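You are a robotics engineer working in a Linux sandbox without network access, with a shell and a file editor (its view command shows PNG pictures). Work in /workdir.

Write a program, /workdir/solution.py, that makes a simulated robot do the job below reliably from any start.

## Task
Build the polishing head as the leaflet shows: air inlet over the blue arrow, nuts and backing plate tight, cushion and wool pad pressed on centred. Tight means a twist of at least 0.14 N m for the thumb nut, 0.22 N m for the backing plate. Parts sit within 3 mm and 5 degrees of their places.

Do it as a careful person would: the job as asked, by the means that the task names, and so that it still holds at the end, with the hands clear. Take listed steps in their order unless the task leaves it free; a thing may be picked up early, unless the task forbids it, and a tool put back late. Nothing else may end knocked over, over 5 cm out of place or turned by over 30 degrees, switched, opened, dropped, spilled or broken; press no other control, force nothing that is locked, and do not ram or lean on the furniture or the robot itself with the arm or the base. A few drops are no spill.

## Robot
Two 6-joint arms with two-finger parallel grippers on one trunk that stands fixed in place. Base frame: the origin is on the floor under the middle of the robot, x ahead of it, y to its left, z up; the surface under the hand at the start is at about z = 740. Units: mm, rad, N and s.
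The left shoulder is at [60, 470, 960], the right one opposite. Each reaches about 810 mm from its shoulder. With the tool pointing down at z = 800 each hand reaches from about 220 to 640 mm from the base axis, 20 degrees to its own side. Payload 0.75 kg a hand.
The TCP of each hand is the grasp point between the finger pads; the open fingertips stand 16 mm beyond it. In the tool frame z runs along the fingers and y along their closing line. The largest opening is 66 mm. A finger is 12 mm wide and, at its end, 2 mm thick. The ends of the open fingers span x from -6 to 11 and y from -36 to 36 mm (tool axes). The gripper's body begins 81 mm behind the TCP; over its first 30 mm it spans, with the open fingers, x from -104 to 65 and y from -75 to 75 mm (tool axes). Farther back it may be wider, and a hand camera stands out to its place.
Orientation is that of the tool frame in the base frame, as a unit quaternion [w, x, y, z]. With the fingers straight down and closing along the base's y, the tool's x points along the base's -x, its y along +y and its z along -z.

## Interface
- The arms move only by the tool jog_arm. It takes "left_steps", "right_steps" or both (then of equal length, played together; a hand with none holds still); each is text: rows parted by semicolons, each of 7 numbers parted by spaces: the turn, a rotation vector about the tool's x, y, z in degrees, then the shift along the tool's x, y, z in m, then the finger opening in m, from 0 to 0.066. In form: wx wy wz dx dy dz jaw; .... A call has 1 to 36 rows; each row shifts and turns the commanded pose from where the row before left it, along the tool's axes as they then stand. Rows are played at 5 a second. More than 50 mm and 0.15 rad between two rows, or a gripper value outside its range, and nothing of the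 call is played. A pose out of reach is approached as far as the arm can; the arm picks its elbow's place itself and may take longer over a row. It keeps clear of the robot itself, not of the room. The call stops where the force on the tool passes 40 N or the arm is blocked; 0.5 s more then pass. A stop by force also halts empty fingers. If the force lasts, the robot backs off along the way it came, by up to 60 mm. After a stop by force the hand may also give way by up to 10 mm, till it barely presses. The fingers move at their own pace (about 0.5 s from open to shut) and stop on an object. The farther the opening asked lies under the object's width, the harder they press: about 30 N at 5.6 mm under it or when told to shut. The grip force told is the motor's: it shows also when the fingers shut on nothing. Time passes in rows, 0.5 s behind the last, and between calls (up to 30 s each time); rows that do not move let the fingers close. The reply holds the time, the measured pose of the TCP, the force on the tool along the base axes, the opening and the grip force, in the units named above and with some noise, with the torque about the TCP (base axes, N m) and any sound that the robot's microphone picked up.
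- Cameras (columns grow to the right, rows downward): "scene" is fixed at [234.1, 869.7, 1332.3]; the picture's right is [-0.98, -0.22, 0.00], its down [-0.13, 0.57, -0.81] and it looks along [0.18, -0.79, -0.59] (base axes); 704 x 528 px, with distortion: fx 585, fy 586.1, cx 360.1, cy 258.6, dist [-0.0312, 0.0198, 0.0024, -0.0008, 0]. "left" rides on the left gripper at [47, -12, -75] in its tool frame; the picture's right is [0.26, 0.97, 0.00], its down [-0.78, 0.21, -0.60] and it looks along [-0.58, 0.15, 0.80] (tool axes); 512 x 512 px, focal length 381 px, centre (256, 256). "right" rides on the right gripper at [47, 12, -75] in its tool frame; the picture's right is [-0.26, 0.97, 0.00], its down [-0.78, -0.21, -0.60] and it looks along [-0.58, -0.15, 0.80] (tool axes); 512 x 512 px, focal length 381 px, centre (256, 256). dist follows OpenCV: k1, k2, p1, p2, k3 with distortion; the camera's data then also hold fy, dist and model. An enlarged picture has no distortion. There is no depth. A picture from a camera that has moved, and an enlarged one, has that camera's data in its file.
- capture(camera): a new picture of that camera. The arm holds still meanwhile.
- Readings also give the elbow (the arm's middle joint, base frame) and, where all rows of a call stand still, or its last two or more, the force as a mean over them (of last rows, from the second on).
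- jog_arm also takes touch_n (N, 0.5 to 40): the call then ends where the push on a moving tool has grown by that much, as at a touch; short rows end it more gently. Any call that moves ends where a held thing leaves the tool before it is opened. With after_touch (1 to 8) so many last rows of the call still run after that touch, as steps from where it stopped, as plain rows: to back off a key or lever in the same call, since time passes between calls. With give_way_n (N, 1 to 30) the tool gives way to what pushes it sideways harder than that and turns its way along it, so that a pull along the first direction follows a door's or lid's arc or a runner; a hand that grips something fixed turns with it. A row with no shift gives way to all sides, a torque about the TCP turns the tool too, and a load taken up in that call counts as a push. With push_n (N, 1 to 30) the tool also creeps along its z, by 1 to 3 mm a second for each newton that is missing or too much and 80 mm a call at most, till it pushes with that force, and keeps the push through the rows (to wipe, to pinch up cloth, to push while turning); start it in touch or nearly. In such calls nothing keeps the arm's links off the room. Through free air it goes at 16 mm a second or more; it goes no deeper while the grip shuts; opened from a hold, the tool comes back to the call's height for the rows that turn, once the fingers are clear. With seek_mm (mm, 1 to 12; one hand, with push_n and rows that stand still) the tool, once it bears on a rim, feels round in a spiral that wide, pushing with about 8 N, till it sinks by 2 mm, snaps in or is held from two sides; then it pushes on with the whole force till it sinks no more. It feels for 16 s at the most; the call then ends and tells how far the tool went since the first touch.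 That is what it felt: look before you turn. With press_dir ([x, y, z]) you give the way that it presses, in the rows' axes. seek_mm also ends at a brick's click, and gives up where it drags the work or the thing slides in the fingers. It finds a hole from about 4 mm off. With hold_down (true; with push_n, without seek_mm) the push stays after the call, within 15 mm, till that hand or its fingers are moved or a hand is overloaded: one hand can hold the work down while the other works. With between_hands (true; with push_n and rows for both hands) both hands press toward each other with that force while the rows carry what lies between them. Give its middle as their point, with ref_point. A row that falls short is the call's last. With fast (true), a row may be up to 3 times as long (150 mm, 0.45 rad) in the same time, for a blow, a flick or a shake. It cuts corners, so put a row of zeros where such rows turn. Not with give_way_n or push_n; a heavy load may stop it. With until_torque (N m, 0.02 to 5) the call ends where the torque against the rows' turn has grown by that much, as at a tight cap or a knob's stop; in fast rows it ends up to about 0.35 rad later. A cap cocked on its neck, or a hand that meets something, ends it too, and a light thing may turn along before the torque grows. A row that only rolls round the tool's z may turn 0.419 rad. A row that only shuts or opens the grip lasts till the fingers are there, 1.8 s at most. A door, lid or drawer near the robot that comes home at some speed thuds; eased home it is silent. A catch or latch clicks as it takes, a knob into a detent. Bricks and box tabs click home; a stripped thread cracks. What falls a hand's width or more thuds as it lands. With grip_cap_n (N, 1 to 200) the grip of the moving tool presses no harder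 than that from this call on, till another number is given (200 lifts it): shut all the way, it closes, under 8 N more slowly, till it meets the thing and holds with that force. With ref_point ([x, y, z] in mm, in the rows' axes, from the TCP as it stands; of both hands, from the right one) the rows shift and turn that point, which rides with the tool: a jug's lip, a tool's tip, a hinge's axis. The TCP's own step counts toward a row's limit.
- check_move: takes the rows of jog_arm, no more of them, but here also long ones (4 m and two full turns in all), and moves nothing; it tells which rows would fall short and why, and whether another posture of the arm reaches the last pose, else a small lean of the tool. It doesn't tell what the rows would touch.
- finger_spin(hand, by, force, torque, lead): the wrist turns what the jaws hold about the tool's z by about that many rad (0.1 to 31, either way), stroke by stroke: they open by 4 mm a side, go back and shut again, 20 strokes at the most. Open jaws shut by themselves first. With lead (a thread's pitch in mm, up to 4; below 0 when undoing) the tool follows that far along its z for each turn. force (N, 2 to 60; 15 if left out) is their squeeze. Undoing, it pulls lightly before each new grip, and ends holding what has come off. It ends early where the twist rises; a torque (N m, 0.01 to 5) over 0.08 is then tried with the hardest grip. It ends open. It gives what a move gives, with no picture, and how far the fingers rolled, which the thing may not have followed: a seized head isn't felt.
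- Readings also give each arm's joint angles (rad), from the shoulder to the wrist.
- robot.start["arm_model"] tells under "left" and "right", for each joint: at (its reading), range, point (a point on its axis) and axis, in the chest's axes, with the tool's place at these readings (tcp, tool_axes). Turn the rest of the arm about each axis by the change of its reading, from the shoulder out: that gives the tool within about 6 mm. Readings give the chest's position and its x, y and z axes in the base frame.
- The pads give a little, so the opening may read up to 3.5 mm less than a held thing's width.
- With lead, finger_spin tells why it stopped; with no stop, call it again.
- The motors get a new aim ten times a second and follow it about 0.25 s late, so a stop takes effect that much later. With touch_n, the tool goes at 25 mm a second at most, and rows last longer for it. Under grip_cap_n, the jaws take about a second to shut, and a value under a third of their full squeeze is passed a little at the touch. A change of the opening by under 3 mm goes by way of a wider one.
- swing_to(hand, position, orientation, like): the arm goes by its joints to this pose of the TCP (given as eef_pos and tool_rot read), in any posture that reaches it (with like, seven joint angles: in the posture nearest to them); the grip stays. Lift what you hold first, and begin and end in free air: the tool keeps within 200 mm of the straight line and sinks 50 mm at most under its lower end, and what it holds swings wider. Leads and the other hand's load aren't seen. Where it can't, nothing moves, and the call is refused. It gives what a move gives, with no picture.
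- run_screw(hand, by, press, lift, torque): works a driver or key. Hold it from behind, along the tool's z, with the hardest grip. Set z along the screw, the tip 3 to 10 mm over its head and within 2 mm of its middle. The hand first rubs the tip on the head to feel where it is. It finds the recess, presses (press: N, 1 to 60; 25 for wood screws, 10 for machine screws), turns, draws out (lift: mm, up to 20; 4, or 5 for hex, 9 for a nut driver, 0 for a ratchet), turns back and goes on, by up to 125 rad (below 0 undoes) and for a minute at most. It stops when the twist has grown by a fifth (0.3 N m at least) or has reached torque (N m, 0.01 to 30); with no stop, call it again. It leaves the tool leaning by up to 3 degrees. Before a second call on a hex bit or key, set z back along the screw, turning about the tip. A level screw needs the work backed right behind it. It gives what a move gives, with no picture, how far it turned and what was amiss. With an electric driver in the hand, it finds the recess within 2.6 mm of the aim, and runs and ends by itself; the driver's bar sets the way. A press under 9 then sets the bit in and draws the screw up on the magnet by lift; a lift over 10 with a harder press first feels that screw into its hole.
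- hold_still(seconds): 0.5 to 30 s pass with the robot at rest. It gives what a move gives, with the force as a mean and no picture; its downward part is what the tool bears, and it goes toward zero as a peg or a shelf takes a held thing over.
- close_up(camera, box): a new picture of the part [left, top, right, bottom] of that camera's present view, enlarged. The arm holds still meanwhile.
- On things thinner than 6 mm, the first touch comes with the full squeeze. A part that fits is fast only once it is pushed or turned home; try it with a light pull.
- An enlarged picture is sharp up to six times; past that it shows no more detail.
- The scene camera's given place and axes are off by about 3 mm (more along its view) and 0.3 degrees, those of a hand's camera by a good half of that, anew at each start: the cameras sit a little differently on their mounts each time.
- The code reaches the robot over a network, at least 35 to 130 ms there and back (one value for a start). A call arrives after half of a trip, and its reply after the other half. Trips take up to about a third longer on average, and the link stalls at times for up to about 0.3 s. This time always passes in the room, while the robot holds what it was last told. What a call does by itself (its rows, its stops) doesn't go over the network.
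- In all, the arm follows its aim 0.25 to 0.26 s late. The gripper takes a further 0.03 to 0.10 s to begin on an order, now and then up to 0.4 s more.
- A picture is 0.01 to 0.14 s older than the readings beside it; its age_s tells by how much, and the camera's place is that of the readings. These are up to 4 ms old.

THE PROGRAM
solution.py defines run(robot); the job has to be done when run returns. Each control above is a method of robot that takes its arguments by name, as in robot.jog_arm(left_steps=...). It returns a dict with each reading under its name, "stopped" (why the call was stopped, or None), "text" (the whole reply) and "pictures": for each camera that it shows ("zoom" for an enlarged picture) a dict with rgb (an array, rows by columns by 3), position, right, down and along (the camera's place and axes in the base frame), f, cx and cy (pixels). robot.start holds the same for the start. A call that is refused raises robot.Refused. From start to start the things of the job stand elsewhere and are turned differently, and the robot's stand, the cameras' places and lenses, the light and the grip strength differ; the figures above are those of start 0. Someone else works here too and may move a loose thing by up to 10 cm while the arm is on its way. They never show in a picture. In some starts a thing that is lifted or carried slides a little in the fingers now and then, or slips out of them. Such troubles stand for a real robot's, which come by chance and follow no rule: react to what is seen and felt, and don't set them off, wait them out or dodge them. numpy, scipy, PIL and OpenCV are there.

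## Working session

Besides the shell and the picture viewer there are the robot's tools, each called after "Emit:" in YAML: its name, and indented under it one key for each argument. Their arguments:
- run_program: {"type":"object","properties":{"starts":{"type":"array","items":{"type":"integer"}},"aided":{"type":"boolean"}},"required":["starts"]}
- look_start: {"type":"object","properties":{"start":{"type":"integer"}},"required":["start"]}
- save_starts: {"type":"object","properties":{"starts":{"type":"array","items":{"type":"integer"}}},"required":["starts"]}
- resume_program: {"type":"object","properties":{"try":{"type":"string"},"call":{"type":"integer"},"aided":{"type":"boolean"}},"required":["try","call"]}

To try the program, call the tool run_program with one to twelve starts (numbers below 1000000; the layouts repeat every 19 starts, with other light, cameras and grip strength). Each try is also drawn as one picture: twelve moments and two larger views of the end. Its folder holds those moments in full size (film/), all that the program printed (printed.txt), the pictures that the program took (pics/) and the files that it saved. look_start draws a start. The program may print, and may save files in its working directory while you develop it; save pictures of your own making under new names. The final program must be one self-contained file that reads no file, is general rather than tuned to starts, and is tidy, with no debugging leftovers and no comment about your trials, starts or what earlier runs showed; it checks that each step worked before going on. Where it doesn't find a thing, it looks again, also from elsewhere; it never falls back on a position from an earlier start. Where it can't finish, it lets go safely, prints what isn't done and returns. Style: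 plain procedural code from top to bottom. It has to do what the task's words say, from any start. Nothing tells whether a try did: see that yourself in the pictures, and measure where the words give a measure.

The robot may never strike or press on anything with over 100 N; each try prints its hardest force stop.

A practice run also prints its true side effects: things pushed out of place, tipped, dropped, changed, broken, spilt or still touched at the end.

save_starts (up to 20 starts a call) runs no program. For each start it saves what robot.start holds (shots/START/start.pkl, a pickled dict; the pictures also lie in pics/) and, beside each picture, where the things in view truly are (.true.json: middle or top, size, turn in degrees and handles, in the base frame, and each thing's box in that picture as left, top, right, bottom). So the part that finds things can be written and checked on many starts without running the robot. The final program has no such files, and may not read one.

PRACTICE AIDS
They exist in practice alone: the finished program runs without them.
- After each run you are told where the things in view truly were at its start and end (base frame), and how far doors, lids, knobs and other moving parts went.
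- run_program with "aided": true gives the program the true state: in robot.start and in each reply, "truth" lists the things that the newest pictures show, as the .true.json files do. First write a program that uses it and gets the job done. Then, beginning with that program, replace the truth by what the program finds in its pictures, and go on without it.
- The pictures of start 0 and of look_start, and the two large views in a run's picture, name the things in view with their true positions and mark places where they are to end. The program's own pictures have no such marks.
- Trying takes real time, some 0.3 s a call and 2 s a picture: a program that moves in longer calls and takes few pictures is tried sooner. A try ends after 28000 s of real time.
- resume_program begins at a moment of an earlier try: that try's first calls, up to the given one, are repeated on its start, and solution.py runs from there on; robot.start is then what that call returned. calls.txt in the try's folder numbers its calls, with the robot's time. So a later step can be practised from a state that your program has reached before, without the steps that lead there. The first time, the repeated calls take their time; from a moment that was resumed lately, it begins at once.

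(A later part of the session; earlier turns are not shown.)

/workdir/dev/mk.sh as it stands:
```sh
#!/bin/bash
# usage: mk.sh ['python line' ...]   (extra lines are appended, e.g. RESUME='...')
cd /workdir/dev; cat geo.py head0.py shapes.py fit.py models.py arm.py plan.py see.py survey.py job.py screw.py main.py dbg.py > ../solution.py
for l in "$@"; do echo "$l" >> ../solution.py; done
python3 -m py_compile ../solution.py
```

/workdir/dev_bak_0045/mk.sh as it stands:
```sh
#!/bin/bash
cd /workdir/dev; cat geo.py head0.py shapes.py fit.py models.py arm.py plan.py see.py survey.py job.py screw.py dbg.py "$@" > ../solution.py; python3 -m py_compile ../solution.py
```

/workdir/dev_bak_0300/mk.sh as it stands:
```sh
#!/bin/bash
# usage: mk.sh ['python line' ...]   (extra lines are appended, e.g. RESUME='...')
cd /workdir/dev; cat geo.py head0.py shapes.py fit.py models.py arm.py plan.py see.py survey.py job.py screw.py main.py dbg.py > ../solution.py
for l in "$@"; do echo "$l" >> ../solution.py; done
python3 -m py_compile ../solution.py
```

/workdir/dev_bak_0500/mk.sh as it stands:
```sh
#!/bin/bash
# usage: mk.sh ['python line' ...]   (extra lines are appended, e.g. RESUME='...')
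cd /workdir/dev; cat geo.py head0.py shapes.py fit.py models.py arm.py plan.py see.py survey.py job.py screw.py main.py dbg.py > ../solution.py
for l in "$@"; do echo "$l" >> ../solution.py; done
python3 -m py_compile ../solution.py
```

```bash
cd /workdir/dev; cat job.py
```

```text
# ---------------------------------------------------------------- picking and placing

GRIP = shift(*TIP) @ shift(0, 0, -4)  # where the fingers hold a part, in the tool frame


def safe_height():
    """Height of the fingertips at which they pass over all parts."""
    return obstacles()[:, 3].max() + 25


def park(hand):
    side = arms[hand]['side']
    travel(hand, tool_at([270, side * 620, world['chest'][2] + 40], side * 35, 0), world['chest'][2], 66)


def use(hand):
    """Make this hand the working one, with the other out of its way."""
    if world['working'] != hand:
        park(world['working'])
    world['working'] = hand


def scenery(without):
    parts = [part for part in world['parts'] if part is not without and part['pose'] is not None]
    return [(SHAPES['flange'], world['flange'])] + shapes_of(parts, np.eye(4))


def built(without):
    """The mounting flange and the parts on it, as a group."""
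    return alone('flange') + [(SHAPES[part['kind']], part['seat']) for part in world['parts']
                              if part['seated'] and part is not without]


def grips(hand, kind):
    return arms[hand]['jaw'] == 0 and abs(reading('grip_width', hand) + 1.3 - KINDS[kind]['width']) < 3


def step_to(hand, T, point):
    trim(hand, point, miss(hand, point) * [1, 1, 0.5, 1, 1, 1])
    follow(hand, [T])


def rise(hand, height, jaw=None):
    move(hand, raised(arms[hand]['goal'], height), jaw, step=9)


def reach_down(hand, goal):
    """Take the open fingers down round a part; they must not land on anything."""
    for T in between(arms[hand]['goal'], goal, 4):
        step_to(hand, T, TIP)
        log('   reach', miss(hand), reading('force', hand))
        if miss(hand)[2] < -9 or miss(hand)[2] < -1.5 and reading('force', hand)[2] > 7:
            if T[2, 3] - miss(hand)[2] > goal[2, 3] + 5:
                raise Trouble('the fingers landed on something')
            ease_off(hand)
            return rise(hand, 1)


def see_work(hand, part, T):
    """Where the mounting flange is, seen past the part at T."""
    for reach in (4, 15):
        seen = look(hand, built(part), world['flange'], [reach, reach, 3, 0.4, 0.4, reach / 6], reach,
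                    [(SHAPES[part['kind']], T)])
        if seen['score'] > 0.4:
            return seen['pose']
    raise Trouble('the work is not where it was')


def see_held(hand, part):
    """Find how the part lies in the fingers; it may have slid or turned between them."""
    kind = part['kind']
    group = [(SHAPES[kind], inv(GRIP) @ part['held'])]
    slides = [(0, 0, z, 0, pitch, 0) for z in (0, 4, 8) for pitch in range(-20, 21, 5)]
    for sigma, reach, trials, least in (([2, 2, 2, 3, 3, 3], 3, [(0,) * 6], 0.55), ([8, 2, 8, 3, 15, 4], 8, slides, 0.4)):
        if not grips(hand, kind):
            raise Trouble('the %s is not in the fingers' % part['name'])
        seen = look(hand, group, tool_pose(hand) @ GRIP, sigma, reach, trials=trials)
        if seen['score'] > least:
            part['held'] = inv(tool_pose(hand)) @ seen['pose'] @ group[0][1]
            log('held', kind, seen['score'], reading('grip_width', hand), untwist(inv(tool_pose(hand) @ GRIP) @ seen['pose']))
            return
    raise Trouble('the %s lies badly in the fingers' % part['name'])


def see_seated(hand, part):
    """The pose of a part on the work, and how far that is from its seat (mm and degrees)."""
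    W = see_work(hand, part, world['flange'] @ part['seat'])
    seen = look(hand, alone(part['kind']), W @ part['seat'], [3, 3, 5, 3, 3, 3], 5, [(s, W @ A) for s, A in built(part)])
    error = untwist(inv(W @ part['seat']) @ seen['pose'])
    log('seated', part['kind'], seen['score'], error, near_truth(part))
    if seen['score'] < 0.4:
        raise Trouble('the %s is not on its seat' % part['kind'])
    return seen['pose'], error


def draw_in(hand, part):
    """At arm's length the shoulder can't raise the motor, so first draw it in just over the table."""
    way = plan_drawing_in(hand, part)
    log('draw in', way[-1:])
    if len(way):
        follow(hand, [shift(*step) @ arms[hand]['goal'] for step in way])
        part['pose'] = shift(*way[-1]) @ part['pose']


def pick(hand, part, azimuth, tilt):
    kind = part['kind']
    above = over_tips(kind)
    travel(hand, raised(grasp_pose(kind, part['pose'][:3, 3], azimuth, tilt), above + 20), safe_height(), opening(kind))
    seen = look(hand, alone(kind), part['pose'], [10, 10, 1.5, 0.3, 0.3, 3], 10, scenery(part),
                [(0, 0, z, 0, 0, 0) for z in (-4, -2, 0, 2, 4)])
    log('pick', kind, seen['score'], untwist(inv(part['pose']) @ seen['pose']))
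    if seen['score'] < 0.45 or norm(seen['pose'][:2, 3] - part['pose'][:2, 3]) > 9:
        part['pose'] = None
        raise Trouble('the %s is not where it was' % part['name'])
    part['pose'] = seen['pose']
    grasp = grasp_pose(kind, part['pose'][:3, 3], azimuth, tilt)
    move(hand, raised(grasp, above + 6), step=10)
    settle(hand, side=1.5, height=3, turn=1.5, tries=4)
    reach_down(hand, grasp)
    settle(hand, side=1.2, height=1.2, turn=1.2, tries=4)
    log('grasp', miss(hand))
    set_jaw(hand, 0)
    log('width', reading('grip_width', hand), reading('gripper_force', hand), miss(hand))
    if not grips(hand, kind):
        raise Trouble('the fingers missed the ' + part['name'])
    part['held'] = inv(tool_pose(hand)) @ part['pose']
    rise(hand, 25)
    if part['name'] == 'motor':
        draw_in(hand, part)
    see_held(hand, part)


def set_down(hand, part, T, entry, push, floor=-10):
    """Lower the held part towards the pose T until it bears or is floor mm over it; tells how far over T it is."""
    point, goal, forces = part['held'][:3, 3], T @ inv(part['held']), []
    height = entry + 12
    move(hand, raised(goal, height), step=10)
    while height > -6 - push:
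        error = miss(hand, point)
        gap = height - error[2] - entry
        height -= 0.5 if 0 < gap < 3.5 and norm(error[:2]) > 0.6 else 1.5 if gap < 8 else 3
        step_to(hand, raised(goal, height), point)
        forces.append(reading('force', hand)[2])
        log('   low', height, miss(hand, point), reading('force', hand))
        if height - miss(hand, point)[2] < floor or len(forces) > 3 and forces[-1] > np.median(forces[1:8]) + push:
            break
    log('rest', part['kind'], height - miss(hand, point)[2])
    return height - miss(hand, point)[2]


def ease_off(hand):
    """Stop pressing, and stay where the tool has come to rest."""
    arms[hand]['trim'] *= 0.5
    rise(hand, -miss(hand)[2])


def let_go(hand, part):
    """Open the fingers a little and lift them clear of the part."""
    part['held'] = None
    set_jaw(hand, KINDS[part['kind']]['width'] + 8)
    log('open', miss(hand), reading('force', hand))
    arms[hand]['trim'] = np.zeros(6)
    rise(hand, over_tips(part['kind']) + 14 + max(0, -miss(hand)[2]))


def press_on(hand, part):
    """Press on the middle of a part with the shut fingertips till it takes; more would peel off what is under it."""
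    _, turn, tilt = lean_of(hand, arms[hand]['goal'])
    top = apply(part['pose'], [0, 0, KINDS[part['kind']]['height']])
    goal, forces = tool_at(top, outward(hand, top) + turn, tilt), []
    move(hand, raised(goal, 14), 0, step=10)
    settle(hand, side=1.5, height=3, turn=2, tries=4)
    for height in np.r_[12:4:-2, 4:-20:-1]:
        step_to(hand, raised(goal, height), TIP)
        forces.append(reading('force', hand)[2])
        log('   press', height, miss(hand), reading('force', hand))
        if 'snap' in world['heard'] or len(forces) > 3 and forces[-1] > np.median(forces[1:5]) + 14:
            break
    arms[hand]['trim'] *= 0.5
    rise(hand, 25 - miss(hand)[2])


def bring_over(hand, part, T, height):
    """Carry the held part gently, and no higher than it takes, to this height over the pose T."""
    goal = raised(T @ inv(part['held']), height)
    go_by(hand, plan_carry(part, way_across(hand, arms[hand]['goal'], goal, 0.4)), goal, pace=0.4)


def put_on_table(hand, part, T):
    bring_over(hand, part, T, 25)
    see_held(hand, part)
    set_down(hand, part, T, 0, 4)
    ease_off(hand)
    part['pose'] = T
    let_go(hand, part)


def put_on_work(hand, part):
    """Line the held part up with its seat by eye, and lower it; where it catches, try a little aside."""
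    kind, entry = part['kind'], KINDS[part['kind']]['entry']
    clings = kind in ('cushion', 'pad')
    bring_over(hand, part, world['flange'] @ part['seat'], entry + 20)
    for aside in [(0, 0), (0, 0), *ring(0.9, 4)]:
        see_held(hand, part)
        W = see_work(hand, part, tool_pose(hand) @ part['held'])
        world['heard'] = ''
        rest = set_down(hand, part, shift(*aside, 0) @ W @ part['seat'], entry, 6, 4.5 if clings else -10)
        if clings:
            break
        ease_off(hand)
        if rest < entry - 3.5:
            break
        rise(hand, entry + 20 - rest)
    else:
        raise Trouble('the %s does not go on' % kind)
    let_go(hand, part)
    part['pose'] = None
    part['pose'], error = see_seated(hand, part)
    if norm(error[:2]) > (2.2 if clings else 3.5) or abs(error[2]) > 3.5 or norm(error[3:]) > 4.5:
        raise Trouble('the %s sits badly' % kind)
    if clings and 'snap' not in world['heard']:
        press_on(hand, part)
    if clings and world['heard'].rfind('snap') <= world['heard'].rfind('pop'):
        raise Trouble('the %s does not cling' % kind)
    part.update(pose=world['flange'] @ part['seat'], seated=True)


def set_upright(part):
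    """Take a fallen part to a free spot, grip it there at a slant, and swing the hand over."""
    plan, (name, tilt), leans = plan_righting(part), part['kind'], KINDS[part['kind']]['leans']
    log('RIGHT', part['kind'], plan)
    use(plan['hand'])
    pick(plan['hand'], part, plan['azimuth'], plan['tilt'])
    put_on_table(plan['hand'], part, pose(rot_z(plan['yaw']), plan['spot']))
    hand, swing = plan['swinger'], leans[0] - leans[1]
    use(hand)
    pick(hand, part, plan['yaw'], leans[0])
    T = (part['pose'] @ shift(0, 0, rest_height(name, tilt - swing)) @ pose(rot([0, np.radians(swing), 0]))
         @ shift(0, 0, -rest_height(name, tilt)))
    lowest = apply(T @ inv(part['held']), np.concatenate(hand_corners(66)[2:]))[:, 2].min()
    floor = max(part['pose'][2, 3] + 10 - lowest, -10)
    goal = raised(T @ inv(part['held']), max(floor, 0) + 30)
    rise(hand, 20)
    go_by(hand, way_across(hand, arms[hand]['goal'], goal, 0.4), goal, pace=0.4)
    see_held(hand, part)
    set_down(hand, part, raised(T, max(floor, 0)), 0, 4, min(floor, 0))
    ease_off(hand)
    let_go(hand, part)
    part['pose'] = None


def carry(part, aside=False):
    """Take a part one leg further: to its seat, or to the table where it needs another grip or the other hand."""
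    if part['pose'] is None:
        find_parts()
    if part['pose'] is None:
        raise Trouble('the %s was not found' % part['kind'])
    leg, period = plan_leg(part, aside), KINDS[part['kind']]['turn']
    log('LEG', part['kind'], leg)
    use(leg['hand'])
    pick(leg['hand'], part, leg['azimuth'], leg['tilt'])
    yaw = heading(part['pose'][:3, 0]) + leg['turn']
    if leg['spot'] is not None:
        return put_on_table(leg['hand'], part, pose(rot_z(yaw), leg['spot']))
    turn = yaw - heading((world['flange'] @ part['seat'])[:3, 0])
    part['seat'] = part['seat'] @ pose(rot_z(period * round(turn / period) if period else turn))
    put_on_work(leg['hand'], part)


def make_room():
    """Move the parts that the head would shut in to where they are easy to reach."""
    for k, part in enumerate(world['parts']):
        if k and part['pose'] is not None and gets_shut_in(part, world['parts'][:k]):
            carry(part, aside=True)


def mount(part):
    for _ in range(4):
        carry(part)
        if part['seated']:
            return
    raise Trouble('no way was found to carry the ' + part['kind'])


def put_back(hand, part):
    """Set a held part down where it was picked up, however it lies in the fingers."""
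    T = upright(part['pose'], part['pose'][2, 3])
    bring_over(hand, part, T, 35)
    set_down(hand, part, T, 18, 4)
    ease_off(hand)


def back_off():
    """After a failed step: put back what the hand still holds, and take the hand up."""
    hand = world['working']
    for _ in range(4):
        try:
            call('hold_still', seconds=1.0)
            for part in world['parts']:
                if part['held'] is not None:
                    if arms[hand]['jaw'] == 0 and reading('grip_width', hand) > 3:
                        put_back(hand, part)
                    part.update(held=None, pose=None)
            if arms[hand]['jaw'] == 0 and reading('grip_width', hand) > 3:
                set_jaw(hand, min(66, reading('grip_width', hand) + 9))
            return rise(hand, max(0, safe_height() - apply(tool_pose(hand), TIP)[2]))
        except Trouble as trouble:
            print('While backing off:', trouble)
```

```bash
cd /workdir/dev; ./mk.sh; tail -3 ../solution.py
```

```text
    _find_parts(*a)
    for p in world['parts']:
        if p['pose'] is None: log('MISSING',p['kind'],truth(p['kind']))
```

Emit:
run_program:
  starts: [48,49,50,51,52,53,54,55,56,57,58,59]
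  aided: true

```text
start 48: the program ran to its end; ended at 1753 s after 1121 calls; force stops 0; side effects: none; picture: runs/042_start48/film.png
truly, at the start (base frame, mm): air motor middle [342.0, 68.0, 788.0], turned -136.0 degrees; clamp flange middle [544.0, 322.0, 749.0], turned 176.0 degrees; splash guard middle [430.0, 280.0, 748.0], turned 116.0 degrees; thumb nut middle [512.0, -84.0, 747.0], turned 8.0 degrees; thumb nut middle [562.0, 205.0, 747.0], turned -48.0 degrees; thumb nut middle [380.0, -189.0, 747.0], turned -68.0 degrees; backing plate middle [514.0, 4.0, 755.0], turned 75.0 degrees; foam cushion middle [506.0, -230.0, 746.0], turned -116.0 degrees; small wool pad middle [440.0, -102.0, 749.0], turned -165.0 degrees; mounting flange middle [490.0, 120.0, 786.0], turned -90.0 degrees
truly, at the end (base frame, mm): air motor middle [482.0, 120.0, 799.0], turned -91.0 degrees; clamp flange middle [485.0, 111.0, 818.0], turned 149.0 degrees; splash guard middle [490.0, 120.0, 837.0], turned 165.0 degrees; thumb nut middle [470.0, 155.0, 822.0], turned 29.0 degrees; thumb nut middle [470.0, 86.0, 822.0], turned 147.0 degrees; thumb nut middle [530.0, 119.0, 822.0], turned -37.0 degrees; backing plate middle [491.0, 120.0, 847.0], turned -36.0 degrees; foam cushion middle [491.0, 120.0, 868.0], turned -67.0 degrees; small wool pad middle [491.0, 120.0, 883.0], turned -165.0 degrees
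Setback: the nut is not where it was
The polishing head is built.

start 49: the program ran to its end; ended at 1888 s after 1180 calls; force stops 0; side effects: none; picture: runs/042_start49/film.png
truly, at the start (base frame, mm): air motor middle [361.0, 54.0, 788.0], turned 17.0 degrees; clamp flange middle [605.0, 258.0, 749.0], turned 160.0 degrees; splash guard middle [342.0, 224.0, 748.0], turned -47.0 degrees; thumb nut middle [538.0, -64.0, 747.0], turned 84.0 degrees; thumb nut middle [556.0, 167.0, 747.0], turned -83.0 degrees; thumb nut middle [590.0, 74.0, 747.0], turned -61.0 degrees; backing plate middle [618.0, 141.0, 755.0], turned 146.0 degrees; foam cushion middle [430.0, -125.0, 746.0], turned 175.0 degrees; small wool pad middle [561.0, -181.0, 749.0], turned 26.0 degrees; mounting flange middle [490.0, 70.0, 786.0], turned -90.0 degrees
truly, at the end (base frame, mm): air motor middle [481.0, 71.0, 799.0], turned -90.0 degrees; clamp flange middle [485.0, 62.0, 818.0], turned 150.0 degrees; splash guard middle [490.0, 71.0, 837.0], turned 28.0 degrees; thumb nut middle [529.0, 70.0, 822.0], turned 57.0 degrees; thumb nut middle [469.0, 36.0, 822.0], turned 167.0 degrees; thumb nut middle [469.0, 105.0, 822.0], turned 47.0 degrees; backing plate middle [490.0, 71.0, 847.0], turned 114.0 degrees; foam cushion middle [490.0, 71.0, 868.0], turned -145.0 degrees; small wool pad middle [490.0, 71.0, 883.0], turned 76.0 degrees
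The polishing head is built.

start 50: the program ran to its end; ended at 1846 s after 1089 calls; force stops 0; side effects: none; picture: runs/042_start50/film.png
truly, at the start (base frame, mm): air motor middle [333.0, 81.0, 788.0], turned -42.0 degrees; clamp flange middle [666.0, 339.0, 749.0], turned -150.0 degrees; splash guard middle [355.0, 404.0, 748.0], turned -145.0 degrees; thumb nut middle [363.0, 5.0, 747.0], turned 129.0 degrees; thumb nut middle [440.0, -97.0, 747.0], turned 71.0 degrees; thumb nut middle [405.0, -178.0, 747.0], turned 74.0 degrees; backing plate middle [504.0, 213.0, 755.0], turned 168.0 degrees; foam cushion middle [629.0, 105.0, 746.0], turned 160.0 degrees; small wool pad middle [562.0, -169.0, 749.0], turned -99.0 degrees; mounting flange middle [490.0, 70.0, 786.0], turned -90.0 degrees
truly, at the end (base frame, mm): air motor middle [482.0, 70.0, 799.0], turned -90.0 degrees; clamp flange middle [485.0, 61.0, 818.0], turned 150.0 degrees; splash guard middle [490.0, 71.0, 837.0], turned 5.0 degrees; thumb nut middle [530.0, 69.0, 822.0], turned -178.0 degrees; thumb nut middle [470.0, 105.0, 822.0], turned 71.0 degrees; thumb nut middle [470.0, 35.0, 822.0], turned -161.0 degrees; backing plate middle [490.0, 70.0, 847.0], turned 143.0 degrees; foam cushion middle [490.0, 70.0, 868.0], turned 159.0 degrees; small wool pad middle [490.0, 70.0, 883.0], turned -49.0 degrees
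Setback: the nut is not where it was
The polishing head is built.

start 51: the program ran to its end; ended at 2592 s after 1268 calls; force stops 0; side effects: none; picture: runs/042_start51/film.png
truly, at the start (base frame, mm): air motor middle [425.0, 283.0, 788.0], turned 91.0 degrees; clamp flange middle [549.0, 404.0, 749.0], turned -23.0 degrees; splash guard middle [553.0, 254.0, 748.0], turned -134.0 degrees; thumb nut middle [658.0, -145.0, 747.0], turned -26.0 degrees; thumb nut middle [385.0, -157.0, 747.0], turned -148.0 degrees; thumb nut middle [514.0, -246.0, 747.0], turned 1.0 degrees; backing plate middle [454.0, 202.0, 755.0], turned 159.0 degrees; foam cushion middle [519.0, -126.0, 746.0], turned 70.0 degrees; small wool pad middle [515.0, -384.0, 749.0], turned 8.0 degrees; mounting flange middle [490.0, 20.0, 786.0], turned -90.0 degrees
truly, at the end (base frame, mm): air motor middle [481.0, 19.0, 800.0], turned -90.0 degrees; clamp flange middle [500.0, 19.0, 818.0], turned -90.0 degrees; splash guard middle [553.0, 254.0, 748.0], turned -134.0 degrees; thumb nut middle [470.0, 54.0, 822.0], turned 50.0 degrees; thumb nut middle [470.0, -15.0, 822.0], turned 141.0 degrees; thumb nut middle [530.0, 19.0, 822.0], turned -130.0 degrees; backing plate middle [454.0, 202.0, 755.0], turned 159.0 degrees; foam cushion middle [519.0, -126.0, 746.0], turned 70.0 degrees; small wool pad middle [515.0, -384.0, 749.0], turned 8.0 degrees
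Setback: the nut does not get tight
Setback: the nut does not get tight
Setback: the nut does not get tight
Setback: the fingers landed on something
Setback: the fingers landed on something
Gave up, as the fingers landed on something. Not done: tighten a nut, put on the guard, put on the plate, run the plate down, tighten the plate, press on the cushion, press on the pad.

start 52: the program ran to its end; ended at 1963 s after 1170 calls; force stops 0; side effects: none; picture: runs/042_start52/film.png
truly, at the start (base frame, mm): air motor middle [355.0, 127.0, 788.0], turned 169.0 degrees; clamp flange middle [427.0, 315.0, 749.0], turned -34.0 degrees; splash guard middle [593.0, 197.0, 748.0], turned 115.0 degrees; thumb nut middle [380.0, -31.0, 747.0], turned -80.0 degrees; thumb nut middle [570.0, -93.0, 747.0], turned 14.0 degrees; thumb nut middle [573.0, -39.0, 747.0], turned 148.0 degrees; backing plate middle [551.0, -184.0, 755.0], turned 60.0 degrees; foam cushion middle [448.0, -328.0, 746.0], turned 177.0 degrees; small wool pad middle [612.0, -284.0, 749.0], turned 167.0 degrees; mounting flange middle [490.0, 70.0, 786.0], turned -90.0 degrees
truly, at the end (base frame, mm): air motor middle [481.0, 70.0, 799.0], turned -90.0 degrees; clamp flange middle [500.0, 70.0, 818.0], turned -90.0 degrees; splash guard middle [490.0, 70.0, 837.0], turned 142.0 degrees; thumb nut middle [469.0, 36.0, 822.0], turned -149.0 degrees; thumb nut middle [470.0, 105.0, 822.0], turned 29.0 degrees; thumb nut middle [530.0, 70.0, 822.0], turned 82.0 degrees; backing plate middle [490.0, 70.0, 847.0], turned 31.0 degrees; foam cushion middle [490.0, 70.0, 868.0], turned -123.0 degrees; small wool pad middle [490.0, 70.0, 883.0], turned -133.0 degrees
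The polishing head is built.

start 53: the program ran to its end; ended at 1654 s after 1003 calls; force stops 0; side effects: none; picture: runs/042_start53/film.png
truly, at the start (base frame, mm): air motor middle [481.0, 286.0, 788.0], turned 107.0 degrees; clamp flange middle [507.0, 424.0, 749.0], turned 8.0 degrees; splash guard middle [339.0, 175.0, 748.0], turned -178.0 degrees; thumb nut middle [396.0, 3.0, 747.0], turned 110.0 degrees; thumb nut middle [396.0, -44.0, 747.0], turned -150.0 degrees; thumb nut middle [608.0, 238.0, 747.0], turned 170.0 degrees; backing plate middle [376.0, 77.0, 755.0], turned 143.0 degrees; foam cushion middle [616.0, 159.0, 746.0], turned -70.0 degrees; small wool pad middle [515.0, -151.0, 749.0], turned -75.0 degrees; mounting flange middle [490.0, 120.0, 786.0], turned -90.0 degrees
truly, at the end (base frame, mm): air motor middle [482.0, 121.0, 799.0], turned -91.0 degrees; clamp flange middle [485.0, 129.0, 818.0], turned 29.0 degrees; splash guard middle [490.0, 120.0, 837.0], turned 80.0 degrees; thumb nut middle [470.0, 155.0, 822.0], turned 126.0 degrees; thumb nut middle [530.0, 120.0, 822.0], turned -108.0 degrees; thumb nut middle [469.0, 86.0, 822.0], turned 50.0 degrees; backing plate middle [490.0, 120.0, 847.0], turned 133.0 degrees; foam cushion middle [490.0, 120.0, 868.0], turned -91.0 degrees; small wool pad middle [490.0, 120.0, 883.0], turned -50.0 degrees
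Setback: the nut is not where it was
Setback: the right arm was stopped: stopped in row 23 (right hand): the held thing left the tool; the commanded pose is now the measured one
The polishing head is built.

start 54: the program ran to its end; ended at 2001 s after 1226 calls; force stops 0; side effects: none; picture: runs/042_start54/film.png
truly, at the start (base frame, mm): air motor middle [640.0, 243.0, 788.0], turned -134.0 degrees; clamp flange middle [526.0, 147.0, 749.0], turned -84.0 degrees; splash guard middle [645.0, 99.0, 748.0], turned -122.0 degrees; thumb nut middle [407.0, 49.0, 747.0], turned -70.0 degrees; thumb nut middle [381.0, -287.0, 747.0], turned -37.0 degrees; thumb nut middle [400.0, -171.0, 747.0], turned 105.0 degrees; backing plate middle [502.0, 44.0, 755.0], turned -101.0 degrees; foam cushion middle [491.0, -336.0, 746.0], turned -63.0 degrees; small wool pad middle [508.0, -242.0, 749.0], turned 80.0 degrees; mounting flange middle [490.0, -80.0, 786.0], turned -90.0 degrees; leaflet middle [796.0, -179.0, 873.0], turned -83.0 degrees
truly, at the end (base frame, mm): air motor middle [481.0, -80.0, 799.0], turned -90.0 degrees; clamp flange middle [500.0, -81.0, 818.0], turned -90.0 degrees; splash guard middle [491.0, -80.0, 837.0], turned -112.0 degrees; thumb nut middle [530.0, -81.0, 822.0], turned -75.0 degrees; thumb nut middle [469.0, -115.0, 822.0], turned -142.0 degrees; thumb nut middle [470.0, -46.0, 822.0], turned 35.0 degrees; backing plate middle [490.0, -80.0, 847.0], turned -125.0 degrees; foam cushion middle [490.0, -80.0, 868.0], turned -63.0 degrees; small wool pad middle [490.0, -80.0, 883.0], turned 92.0 degrees; screw block middle [545.0, 860.0, 751.0], turned -90.0 degrees
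Setback: the fingers slipped off the nut
Setback: the fingers slipped off the nut
The polishing head is built.

start 55: the program ran to its end; ended at 1688 s after 1019 calls; force stops 0; side effects: none; picture: runs/042_start55/film.png
truly, at the start (base frame, mm): air motor middle [348.0, 99.0, 788.0], turned 120.0 degrees; clamp flange middle [474.0, 386.0, 749.0], turned 79.0 degrees; splash guard middle [612.0, 419.0, 748.0], turned 64.0 degrees; thumb nut middle [587.0, 321.0, 747.0], turned 63.0 degrees; thumb nut middle [553.0, 56.0, 747.0], turned -66.0 degrees; thumb nut middle [541.0, -62.0, 747.0], turned -139.0 degrees; backing plate middle [492.0, 42.0, 755.0], turned 178.0 degrees; foam cushion middle [618.0, 75.0, 746.0], turned 122.0 degrees; small wool pad middle [491.0, -238.0, 749.0], turned -50.0 degrees; mounting flange middle [490.0, 170.0, 786.0], turned -90.0 degrees; leaflet middle [796.0, 177.0, 873.0], turned -90.0 degrees
truly, at the end (base frame, mm): air motor middle [481.0, 170.0, 799.0], turned -90.0 degrees; clamp flange middle [485.0, 179.0, 818.0], turned 30.0 degrees; splash guard middle [490.0, 170.0, 837.0], turned 77.0 degrees; thumb nut middle [530.0, 170.0, 822.0], turned 53.0 degrees; thumb nut middle [470.0, 205.0, 822.0], turned -80.0 degrees; thumb nut middle [470.0, 136.0, 822.0], turned 160.0 degrees; backing plate middle [490.0, 170.0, 847.0], turned 169.0 degrees; foam cushion middle [490.0, 170.0, 868.0], turned 94.0 degrees; small wool pad middle [318.0, 1.0, 749.0], turned -20.0 degrees; test amplifier middle [555.0, -885.0, 790.0], turned -90.0 degrees
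Setback: the fingers landed on something
Setback: the fingers landed on something
Setback: the fingers landed on something
Setback: the fingers landed on something
Setback: the fingers landed on something
Gave up, as the fingers landed on something. Not done: press on the pad.

start 56: the program ran to its end; ended at 1726 s after 1072 calls; force stops 0; side effects: none; picture: runs/042_start56/film.png
truly, at the start (base frame, mm): air motor middle [365.0, 410.0, 788.0], turned -66.0 degrees; clamp flange middle [542.0, 497.0, 749.0], turned 9.0 degrees; splash guard middle [539.0, 304.0, 748.0], turned -7.0 degrees; thumb nut middle [636.0, -93.0, 747.0], turned -114.0 degrees; thumb nut middle [534.0, -106.0, 747.0], turned -135.0 degrees; thumb nut middle [607.0, -223.0, 747.0], turned 63.0 degrees; backing plate middle [484.0, 30.0, 755.0], turned 8.0 degrees; foam cushion middle [375.0, 47.0, 746.0], turned -172.0 degrees; small wool pad middle [531.0, -177.0, 749.0], turned -14.0 degrees; mounting flange middle [490.0, 170.0, 786.0], turned -90.0 degrees
truly, at the end (base frame, mm): air motor middle [481.0, 171.0, 799.0], turned -91.0 degrees; clamp flange middle [485.0, 179.0, 818.0], turned 30.0 degrees; splash guard middle [490.0, 171.0, 837.0], turned 15.0 degrees; thumb nut middle [470.0, 205.0, 822.0], turned -89.0 degrees; thumb nut middle [529.0, 170.0, 822.0], turned -93.0 degrees; thumb nut middle [469.0, 136.0, 822.0], turned 27.0 degrees; backing plate middle [490.0, 171.0, 847.0], turned -4.0 degrees; foam cushion middle [490.0, 171.0, 868.0], turned -151.0 degrees; small wool pad middle [490.0, 171.0, 883.0], turned 45.0 degrees; test amplifier middle [555.0, -885.0, 790.0], turned -90.0 degrees
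The polishing head is built.

start 57: the program ran to its end; ended at 1695 s after 1089 calls; force stops 0; side effects: none; picture: runs/042_start57/film.png
truly, at the start (base frame, mm): air motor middle [595.0, 296.0, 788.0], turned -120.0 degrees; clamp flange middle [343.0, 428.0, 749.0], turned -47.0 degrees; splash guard middle [317.0, 284.0, 748.0], turned 69.0 degrees; thumb nut middle [366.0, 161.0, 747.0], turned 175.0 degrees; thumb nut middle [440.0, 11.0, 747.0], turned 155.0 degrees; thumb nut middle [304.0, 158.0, 747.0], turned -136.0 degrees; backing plate middle [477.0, -209.0, 755.0], turned -76.0 degrees; foam cushion middle [590.0, -146.0, 746.0], turned -163.0 degrees; small wool pad middle [538.0, -5.0, 749.0], turned 167.0 degrees; mounting flange middle [490.0, 170.0, 786.0], turned -90.0 degrees; leaflet middle [772.0, 239.0, 873.0], turned -86.0 degrees
truly, at the end (base frame, mm): air motor middle [481.0, 171.0, 799.0], turned -91.0 degrees; clamp flange middle [500.0, 170.0, 818.0], turned -91.0 degrees; splash guard middle [490.0, 171.0, 837.0], turned 76.0 degrees; thumb nut middle [470.0, 136.0, 822.0], turned -50.0 degrees; thumb nut middle [530.0, 170.0, 822.0], turned 70.0 degrees; thumb nut middle [470.0, 205.0, 822.0], turned -116.0 degrees; backing plate middle [490.0, 171.0, 847.0], turned -34.0 degrees; foam cushion middle [490.0, 171.0, 868.0], turned -112.0 degrees; small wool pad middle [490.0, 171.0, 883.0], turned 178.0 degrees; test amplifier middle [555.0, -885.0, 790.0], turned -90.0 degrees
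Setback: the guard is not where it was
The polishing head is built.

start 58: the program ran to its end; ended at 664 s after 512 calls; force stops 0; side effects: none; picture: runs/042_start58/film.png
truly, at the start (base frame, mm): air motor middle [341.0, 15.0, 788.0], turned 120.0 degrees; clamp flange middle [329.0, 203.0, 749.0], turned -56.0 degrees; splash guard middle [586.0, 220.0, 748.0], turned -94.0 degrees; thumb nut middle [477.0, 124.0, 747.0], turned -136.0 degrees; thumb nut middle [558.0, 68.0, 747.0], turned 41.0 degrees; thumb nut middle [458.0, -391.0, 747.0], turned -45.0 degrees; backing plate middle [485.0, -306.0, 755.0], turned -155.0 degrees; foam cushion middle [263.0, -196.0, 746.0], turned -78.0 degrees; small wool pad middle [620.0, -163.0, 749.0], turned -95.0 degrees; mounting flange middle [490.0, -80.0, 786.0], turned -90.0 degrees
truly, at the end (base frame, mm): air motor middle [482.0, -81.0, 799.0], turned -90.0 degrees; clamp flange middle [501.0, -81.0, 818.0], turned -90.0 degrees; splash guard middle [586.0, 220.0, 748.0], turned -94.0 degrees; thumb nut middle [696.0, -107.0, 752.0], turned -79.0 degrees; thumb nut middle [471.0, -46.0, 828.0], turned 0.0 degrees; thumb nut middle [470.0, -115.0, 828.0], turned -16.0 degrees; backing plate middle [485.0, -306.0, 755.0], turned -155.0 degrees; foam cushion middle [263.0, -196.0, 746.0], turned -78.0 degrees; small wool pad middle [620.0, -163.0, 749.0], turned -95.0 degrees; screw block middle [545.0, 860.0, 751.0], turned -90.0 degrees
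Setback: the fingers slipped off the nut
Setback: the nut is not on its seat
Setback: the nut is not on its seat
Setback: the nut is not on its seat
Setback: the nut is not on its seat
Gave up, as the nut is not on its seat. Not done: run a nut down, tighten a nut, put on the guard, put on the plate, run the plate down, tighten the plate, press on the cushion, press on the pad.

start 59: the program ran to its end; ended at 881 s after 738 calls; force stops 0; side effects: none; picture: runs/042_start59/film.png
truly, at the start (base frame, mm): air motor middle [491.0, -222.0, 788.0], turned -45.0 degrees; clamp flange middle [638.0, 165.0, 749.0], turned -54.0 degrees; splash guard middle [454.0, 194.0, 748.0], turned -96.0 degrees; thumb nut middle [588.0, -179.0, 747.0], turned -146.0 degrees; thumb nut middle [487.0, 77.0, 747.0], turned -175.0 degrees; thumb nut middle [350.0, -42.0, 747.0], turned 170.0 degrees; backing plate middle [381.0, -124.0, 755.0], turned 25.0 degrees; foam cushion middle [281.0, -135.0, 746.0], turned -95.0 degrees; small wool pad middle [393.0, -380.0, 749.0], turned 90.0 degrees; mounting flange middle [490.0, -80.0, 786.0], turned -90.0 degrees
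truly, at the end (base frame, mm): air motor middle [534.0, -275.0, 761.0], turned 39.0 degrees; clamp flange middle [638.0, 165.0, 749.0], turned -54.0 degrees; splash guard middle [454.0, 194.0, 748.0], turned -96.0 degrees; thumb nut middle [588.0, -179.0, 747.0], turned -146.0 degrees; thumb nut middle [487.0, 77.0, 747.0], turned -175.0 degrees; thumb nut middle [350.0, -42.0, 747.0], turned 170.0 degrees; backing plate middle [381.0, -124.0, 755.0], turned 25.0 degrees; foam cushion middle [281.0, -135.0, 746.0], turned -95.0 degrees; small wool pad middle [393.0, -380.0, 749.0], turned 90.0 degrees
Setback: the right arm was stopped: stopped in row 10 (right hand): the held thing left the tool; the commanded pose is now the measured one
Setback: the motor was not found
Setback: the motor was not found
Setback: the motor was not found
Setback: the motor was not found
Gave up, as the motor was not found. Not done: put on the motor, put on the clamp, put on the nut, run a nut down, tighten a nut, put on the guard, put on the plate, run the plate down, tighten the plate, press on the cushion, press on the pad.
```

```bash
cd /workdir/runs; grep -n -E "STEP|TROUBLE|TIGHT|POST|seated|SOUND|STOPPED" 042_start51/log.txt | cut -c1-200 | sed -n 1,90p
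```

```text
1:0 STEP 24 ready the left hand calls 0 cpu 0
4:19 STEP 23 ready the right hand calls 11 cpu 1
7:42 STEP 22 find the parts calls 22 cpu 1
66:186 STEP 21 make room calls 127 cpu 13
75:186 STEP 20 put on the motor calls 127 cpu 14
119:258 seated motor 0.77 [ 0.13  0.07 -0.5  -0.36 -0.08  0.  ] [([481.0, 20.0, 799.0], -90.0, 0)]
120:258 STEP 19 put on the clamp calls 180 cpu 15
162:317 seated clamp 0.69 [-0.09 -0.17 -0.03  0.38  0.46  0.42] [([500.0, 19.0, 818.0], -90.0, 0)]
163:317 STEP 18 put on the nut calls 231 cpu 16
199:378 seated nut 0.92 [ 0.26 -0.41  0.88 -0.35 -0.09 -0.  ] [([530.0, 20.0, 828.0], -35.0, 0)]
200:378 STEP 17 put on the nut calls 277 cpu 18
235:428 seated nut 0.92 [-0.28  0.86  0.79  0.02  0.09 -0.  ] [([470.0, 54.0, 828.0], -6.0, 0)]
236:428 STEP 16 put on the nut calls 320 cpu 20
272:476 seated nut 0.9 [-0.45 -0.43  1.4  -0.27 -0.15 -0.  ] [([471.0, -15.0, 828.0], 172.0, 0)]
273:476 STEP 15 run a nut down calls 362 cpu 22
274:476 POST nut left 42 260 300
277:493 seated nut 0.89 [-0.78  0.79  0.54 -0.01  0.25 -0.  ] [([530.0, 20.0, 828.0], -34.0, 0)]
334:933 STEP 14 run a nut down calls 480 cpu 25
335:933 POST nut left 20 252 376
338:941 seated nut 0.88 [-0.86  0.57 -0.01 -0.3  -0.06 -0.  ] [([471.0, 55.0, 828.0], -7.0, 0)]
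362:1151 STEP 13 run a nut down calls 527 cpu 27
363:1151 POST nut right 32 352 464
366:1169 seated nut 0.95 [ 0.01 -0.25 -0.01  0.1   0.15 -0.  ] [([470.0, -15.0, 828.0], 171.0, 0)]
392:1442 STEP 12 tighten a nut calls 587 cpu 29
393:1442 POST nut right 32 352 464
396:1448 seated nut 0.93 [-0.15 -0.01  0.14  0.16  0.05  0.  ] [([471.0, -15.0, 823.0], 96.0, 0)]
444:1529 TIGHT nut idle -0.01 turns 6.54 [-0.04  0.    0.    0.04  0.25  0.15] True
446:1532 STEP 11 tighten a nut calls 645 cpu 30
447:1532 POST nut left 20 252 376
450:1547 seated nut 0.89 [-0.05 -0.12 -0.24 -0.43  0.24 -0.  ] [([470.0, 54.0, 823.0], -154.0, 0)]
481:1589 TIGHT nut idle -0.02 turns 6.07 [0.25 0.17 0.13 0.01 0.15 0.21] True
483:1592 STEP 10 tighten a nut calls 684 cpu 31
484:1592 POST nut left 42 260 300
487:1598 seated nut 0.91 [-0.65  0.69  0.84  0.27  0.33 -0.  ] [([530.0, 19.0, 823.0], 19.0, 0)]
538:1716 TIGHT nut idle 0.05 turns 6.62 [0.21 0.25 0.14 0.16 0.24 0.15] True
540:1718 STEP 9 tighten a nut calls 752 cpu 32
541:1718 POST nut right 32 352 464
544:1738 seated nut 0.94 [-0.09 -0.02  0.88 -0.24 -0.41  0.  ] [([470.0, -14.0, 822.0], 76.0, 0)]
555:1748 TIGHT nut idle -0.01 turns 6.65 [0.   0.15 0.04 0.2  0.16] True
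557:1751 STEP 8 tighten a nut calls 771 cpu 32
558:1751 POST nut left 20 252 376
561:1767 seated nut 0.88 [-0.74  0.81  0.84 -0.06  0.21 -0.  ] [([471.0, 55.0, 822.0], 55.0, 0)]
579:1787 TIGHT nut idle -0.02 turns 6.37 [0.09 0.01 0.12 0.22 0.23 0.15] True
581:1790 STEP 7 tighten a nut calls 796 cpu 33
582:1790 POST nut left 42 260 300
585:1796 seated nut 0.89 [-0.93  0.84  1.2   0.42  0.22 -0.  ] [([530.0, 20.0, 822.0], -9.0, 0)]
672:2048 TROUBLE the nut does not get tight
673:2053 POST nut left 42 260 300
676:2059 seated nut 0.91 [ 1.04 -0.36  2.46  0.15 -0.    0.  ] [([530.0, 20.0, 822.0], -129.0, 0)]
762:2296 TROUBLE the nut does not get tight
763:2302 POST nut left 42 260 300
766:2307 seated nut 0.91 [ 0.58 -0.42  4.33  0.12  0.11 -0.  ] [([530.0, 20.0, 822.0], -130.0, 0)]
852:2549 TROUBLE the nut does not get tight
853:2554 POST nut left 42 260 300
856:2560 seated nut 0.5 [ 0.36 -0.57 -3.47  0.06  0.22 -0.  ] [([530.0, 19.0, 822.0], -131.0, 0)]
863:2565 TROUBLE the fingers landed on something
864:2569 POST nut left 42 260 300
867:2574 seated nut 0.51 [-1.15  0.45 -2.77 -0.98 -0.37  0.  ] [([530.0, 19.0, 822.0], -131.0, 0)]
874:2579 TROUBLE the fingers landed on something
```

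```bash
cd /workdir/runs; grep -n -E "STEP|TROUBLE|TIGHT|POST|seated|SOUND|STOPPED" 042_start58/log.txt | cut -c1-200 | sed -n 1,90p; tail -30 042_start58/log.txt | cut -c1-220
```

```text
1:0 STEP 24 ready the left hand calls 0 cpu 0
4:19 STEP 23 ready the right hand calls 11 cpu 1
7:41 STEP 22 find the parts calls 22 cpu 1
70:182 STEP 21 make room calls 131 cpu 13
79:182 STEP 20 put on the motor calls 131 cpu 14
123:246 seated motor 0.72 [-0.59  0.54 -0.27  0.32  0.03 -0.41] [([482.0, -80.0, 799.0], -90.0, 0)]
124:246 STEP 19 put on the clamp calls 182 cpu 15
193:360 seated clamp 0.66 [ 0.56  0.12 -0.48 -0.    0.38  0.49] [([501.0, -80.0, 818.0], -89.0, 0)]
194:360 STEP 18 put on the nut calls 272 cpu 18
255:464 seated nut 0.88 [-0.16  0.23 -0.06 -0.06 -0.33 -0.  ] [([531.0, -80.0, 828.0], 175.0, 0)]
256:464 STEP 17 put on the nut calls 353 cpu 21
306:532 seated nut 0.83 [-0.96  0.35  0.45 -0.32 -0.24 -0.  ] [([470.0, -46.0, 828.0], 0.0, 0)]
307:532 STEP 16 put on the nut calls 415 cpu 24
340:588 seated nut 0.78 [-0.05  0.75  0.45 -0.43  0.07 -0.  ] [([471.0, -115.0, 828.0], -16.0, 0)]
341:588 STEP 15 run a nut down calls 461 cpu 25
342:588 POST nut right 16 356 444
345:594 seated nut 0.93 [ 0.03 -0.55  0.69  0.   -0.29 -0.  ] [([531.0, -80.0, 828.0], 175.0, 0)]
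353:609 SOUND heard: thud
354:616 TROUBLE the fingers slipped off the nut
355:622 POST nut right 16 356 444
358:629 seated nut 0.18 [ 0.33 -0.72 -6.7   0.29 -0.01  0.  ] []
359:629 TROUBLE the nut is not on its seat
360:632 POST nut right 16 356 444
363:637 seated nut 0.2 [ 0.23 -0.73 -7.66 -0.33  0.11  0.  ] []
364:637 TROUBLE the nut is not on its seat
365:640 POST nut right 16 356 444
368:644 seated nut 0.23 [ 0.26 -1.64 -6.98 -0.92 -0.39  0.  ] []
369:644 TROUBLE the nut is not on its seat
370:648 POST nut right 16 356 444
373:652 seated nut 0.16 [ 0.21 -1.   -3.46  0.09  1.04 -0.  ] []
374:652 TROUBLE the nut is not on its seat
594 seated nut 0.93 [ 0.03 -0.55  0.69  0.   -0.29 -0.  ] [([531.0, -80.0, 828.0], 175.0, 0)]
595    reach [ 0.99 -0.76  1.17  0.14 -0.48 -0.1 ] [1.0, 1.5, 2.1]
596    reach [ 0.48 -0.65  0.1   0.15 -0.48 -0.1 ] [0.2, 1.1, 1.8]
597    reach [-0.56 -0.65  0.13  0.09 -0.36 -0.34] [2.0, 0.3, 1.6]
598    reach [ 0.5  -0.19  1.09  0.32 -0.63 -0.22] [-1.9, -0.5, 1.2]
598    reach [ 0.81  0.33  0.62  0.39 -0.74 -0.07] [-0.5, -0.9, 1.0]
600    reach [ 0.2   0.68  2.66  0.56 -0.74 -0.08] [3.5, 1.9, 0.5]
604   turn 0.24 356 w 18.9 T 0.01 [-3.11  0.85 -2.09  0.14  0.07  0.15] [-7.4, -7.0, -0.6] [([535.0, -82.0, 834.0], 87.0, 1)]
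609 SOUND heard: thud
616 TROUBLE the fingers slipped off the nut
622 POST nut right 16 356 444
     fit 74 call 484 0.65 n232 [ 0.57  0.12 -1.7   0.26  0.2   0.17]
     fit 75 call 486 0.18 n100 [ 0.33 -0.72 -6.7   0.29 -0.01  0.  ]
629 seated nut 0.18 [ 0.33 -0.72 -6.7   0.29 -0.01  0.  ] []
629 TROUBLE the nut is not on its seat
632 POST nut right 16 356 444
     fit 76 call 491 0.66 n235 [ 0.49 -0.29 -1.59  0.18  0.16  0.28]
     fit 77 call 493 0.20 n100 [ 0.23 -0.73 -7.66 -0.33  0.11  0.  ]
637 seated nut 0.2 [ 0.23 -0.73 -7.66 -0.33  0.11  0.  ] []
637 TROUBLE the nut is not on its seat
640 POST nut right 16 356 444
     fit 78 call 498 0.66 n232 [ 0.82 -0.14 -1.61  0.25  0.13  0.12]
     fit 79 call 500 0.23 n100 [ 0.26 -1.64 -6.98 -0.92 -0.39  0.  ]
644 seated nut 0.23 [ 0.26 -1.64 -6.98 -0.92 -0.39  0.  ] []
644 TROUBLE the nut is not on its seat
648 POST nut right 16 356 444
     fit 80 call 505 0.66 n230 [ 0.58  0.1  -1.63  0.3   0.19  0.11]
     fit 81 call 507 0.16 n101 [ 0.21 -1.   -3.46  0.09  1.04 -0.  ]
652 seated nut 0.16 [ 0.21 -1.   -3.46  0.09  1.04 -0.  ] []
652 TROUBLE the nut is not on its seat
```

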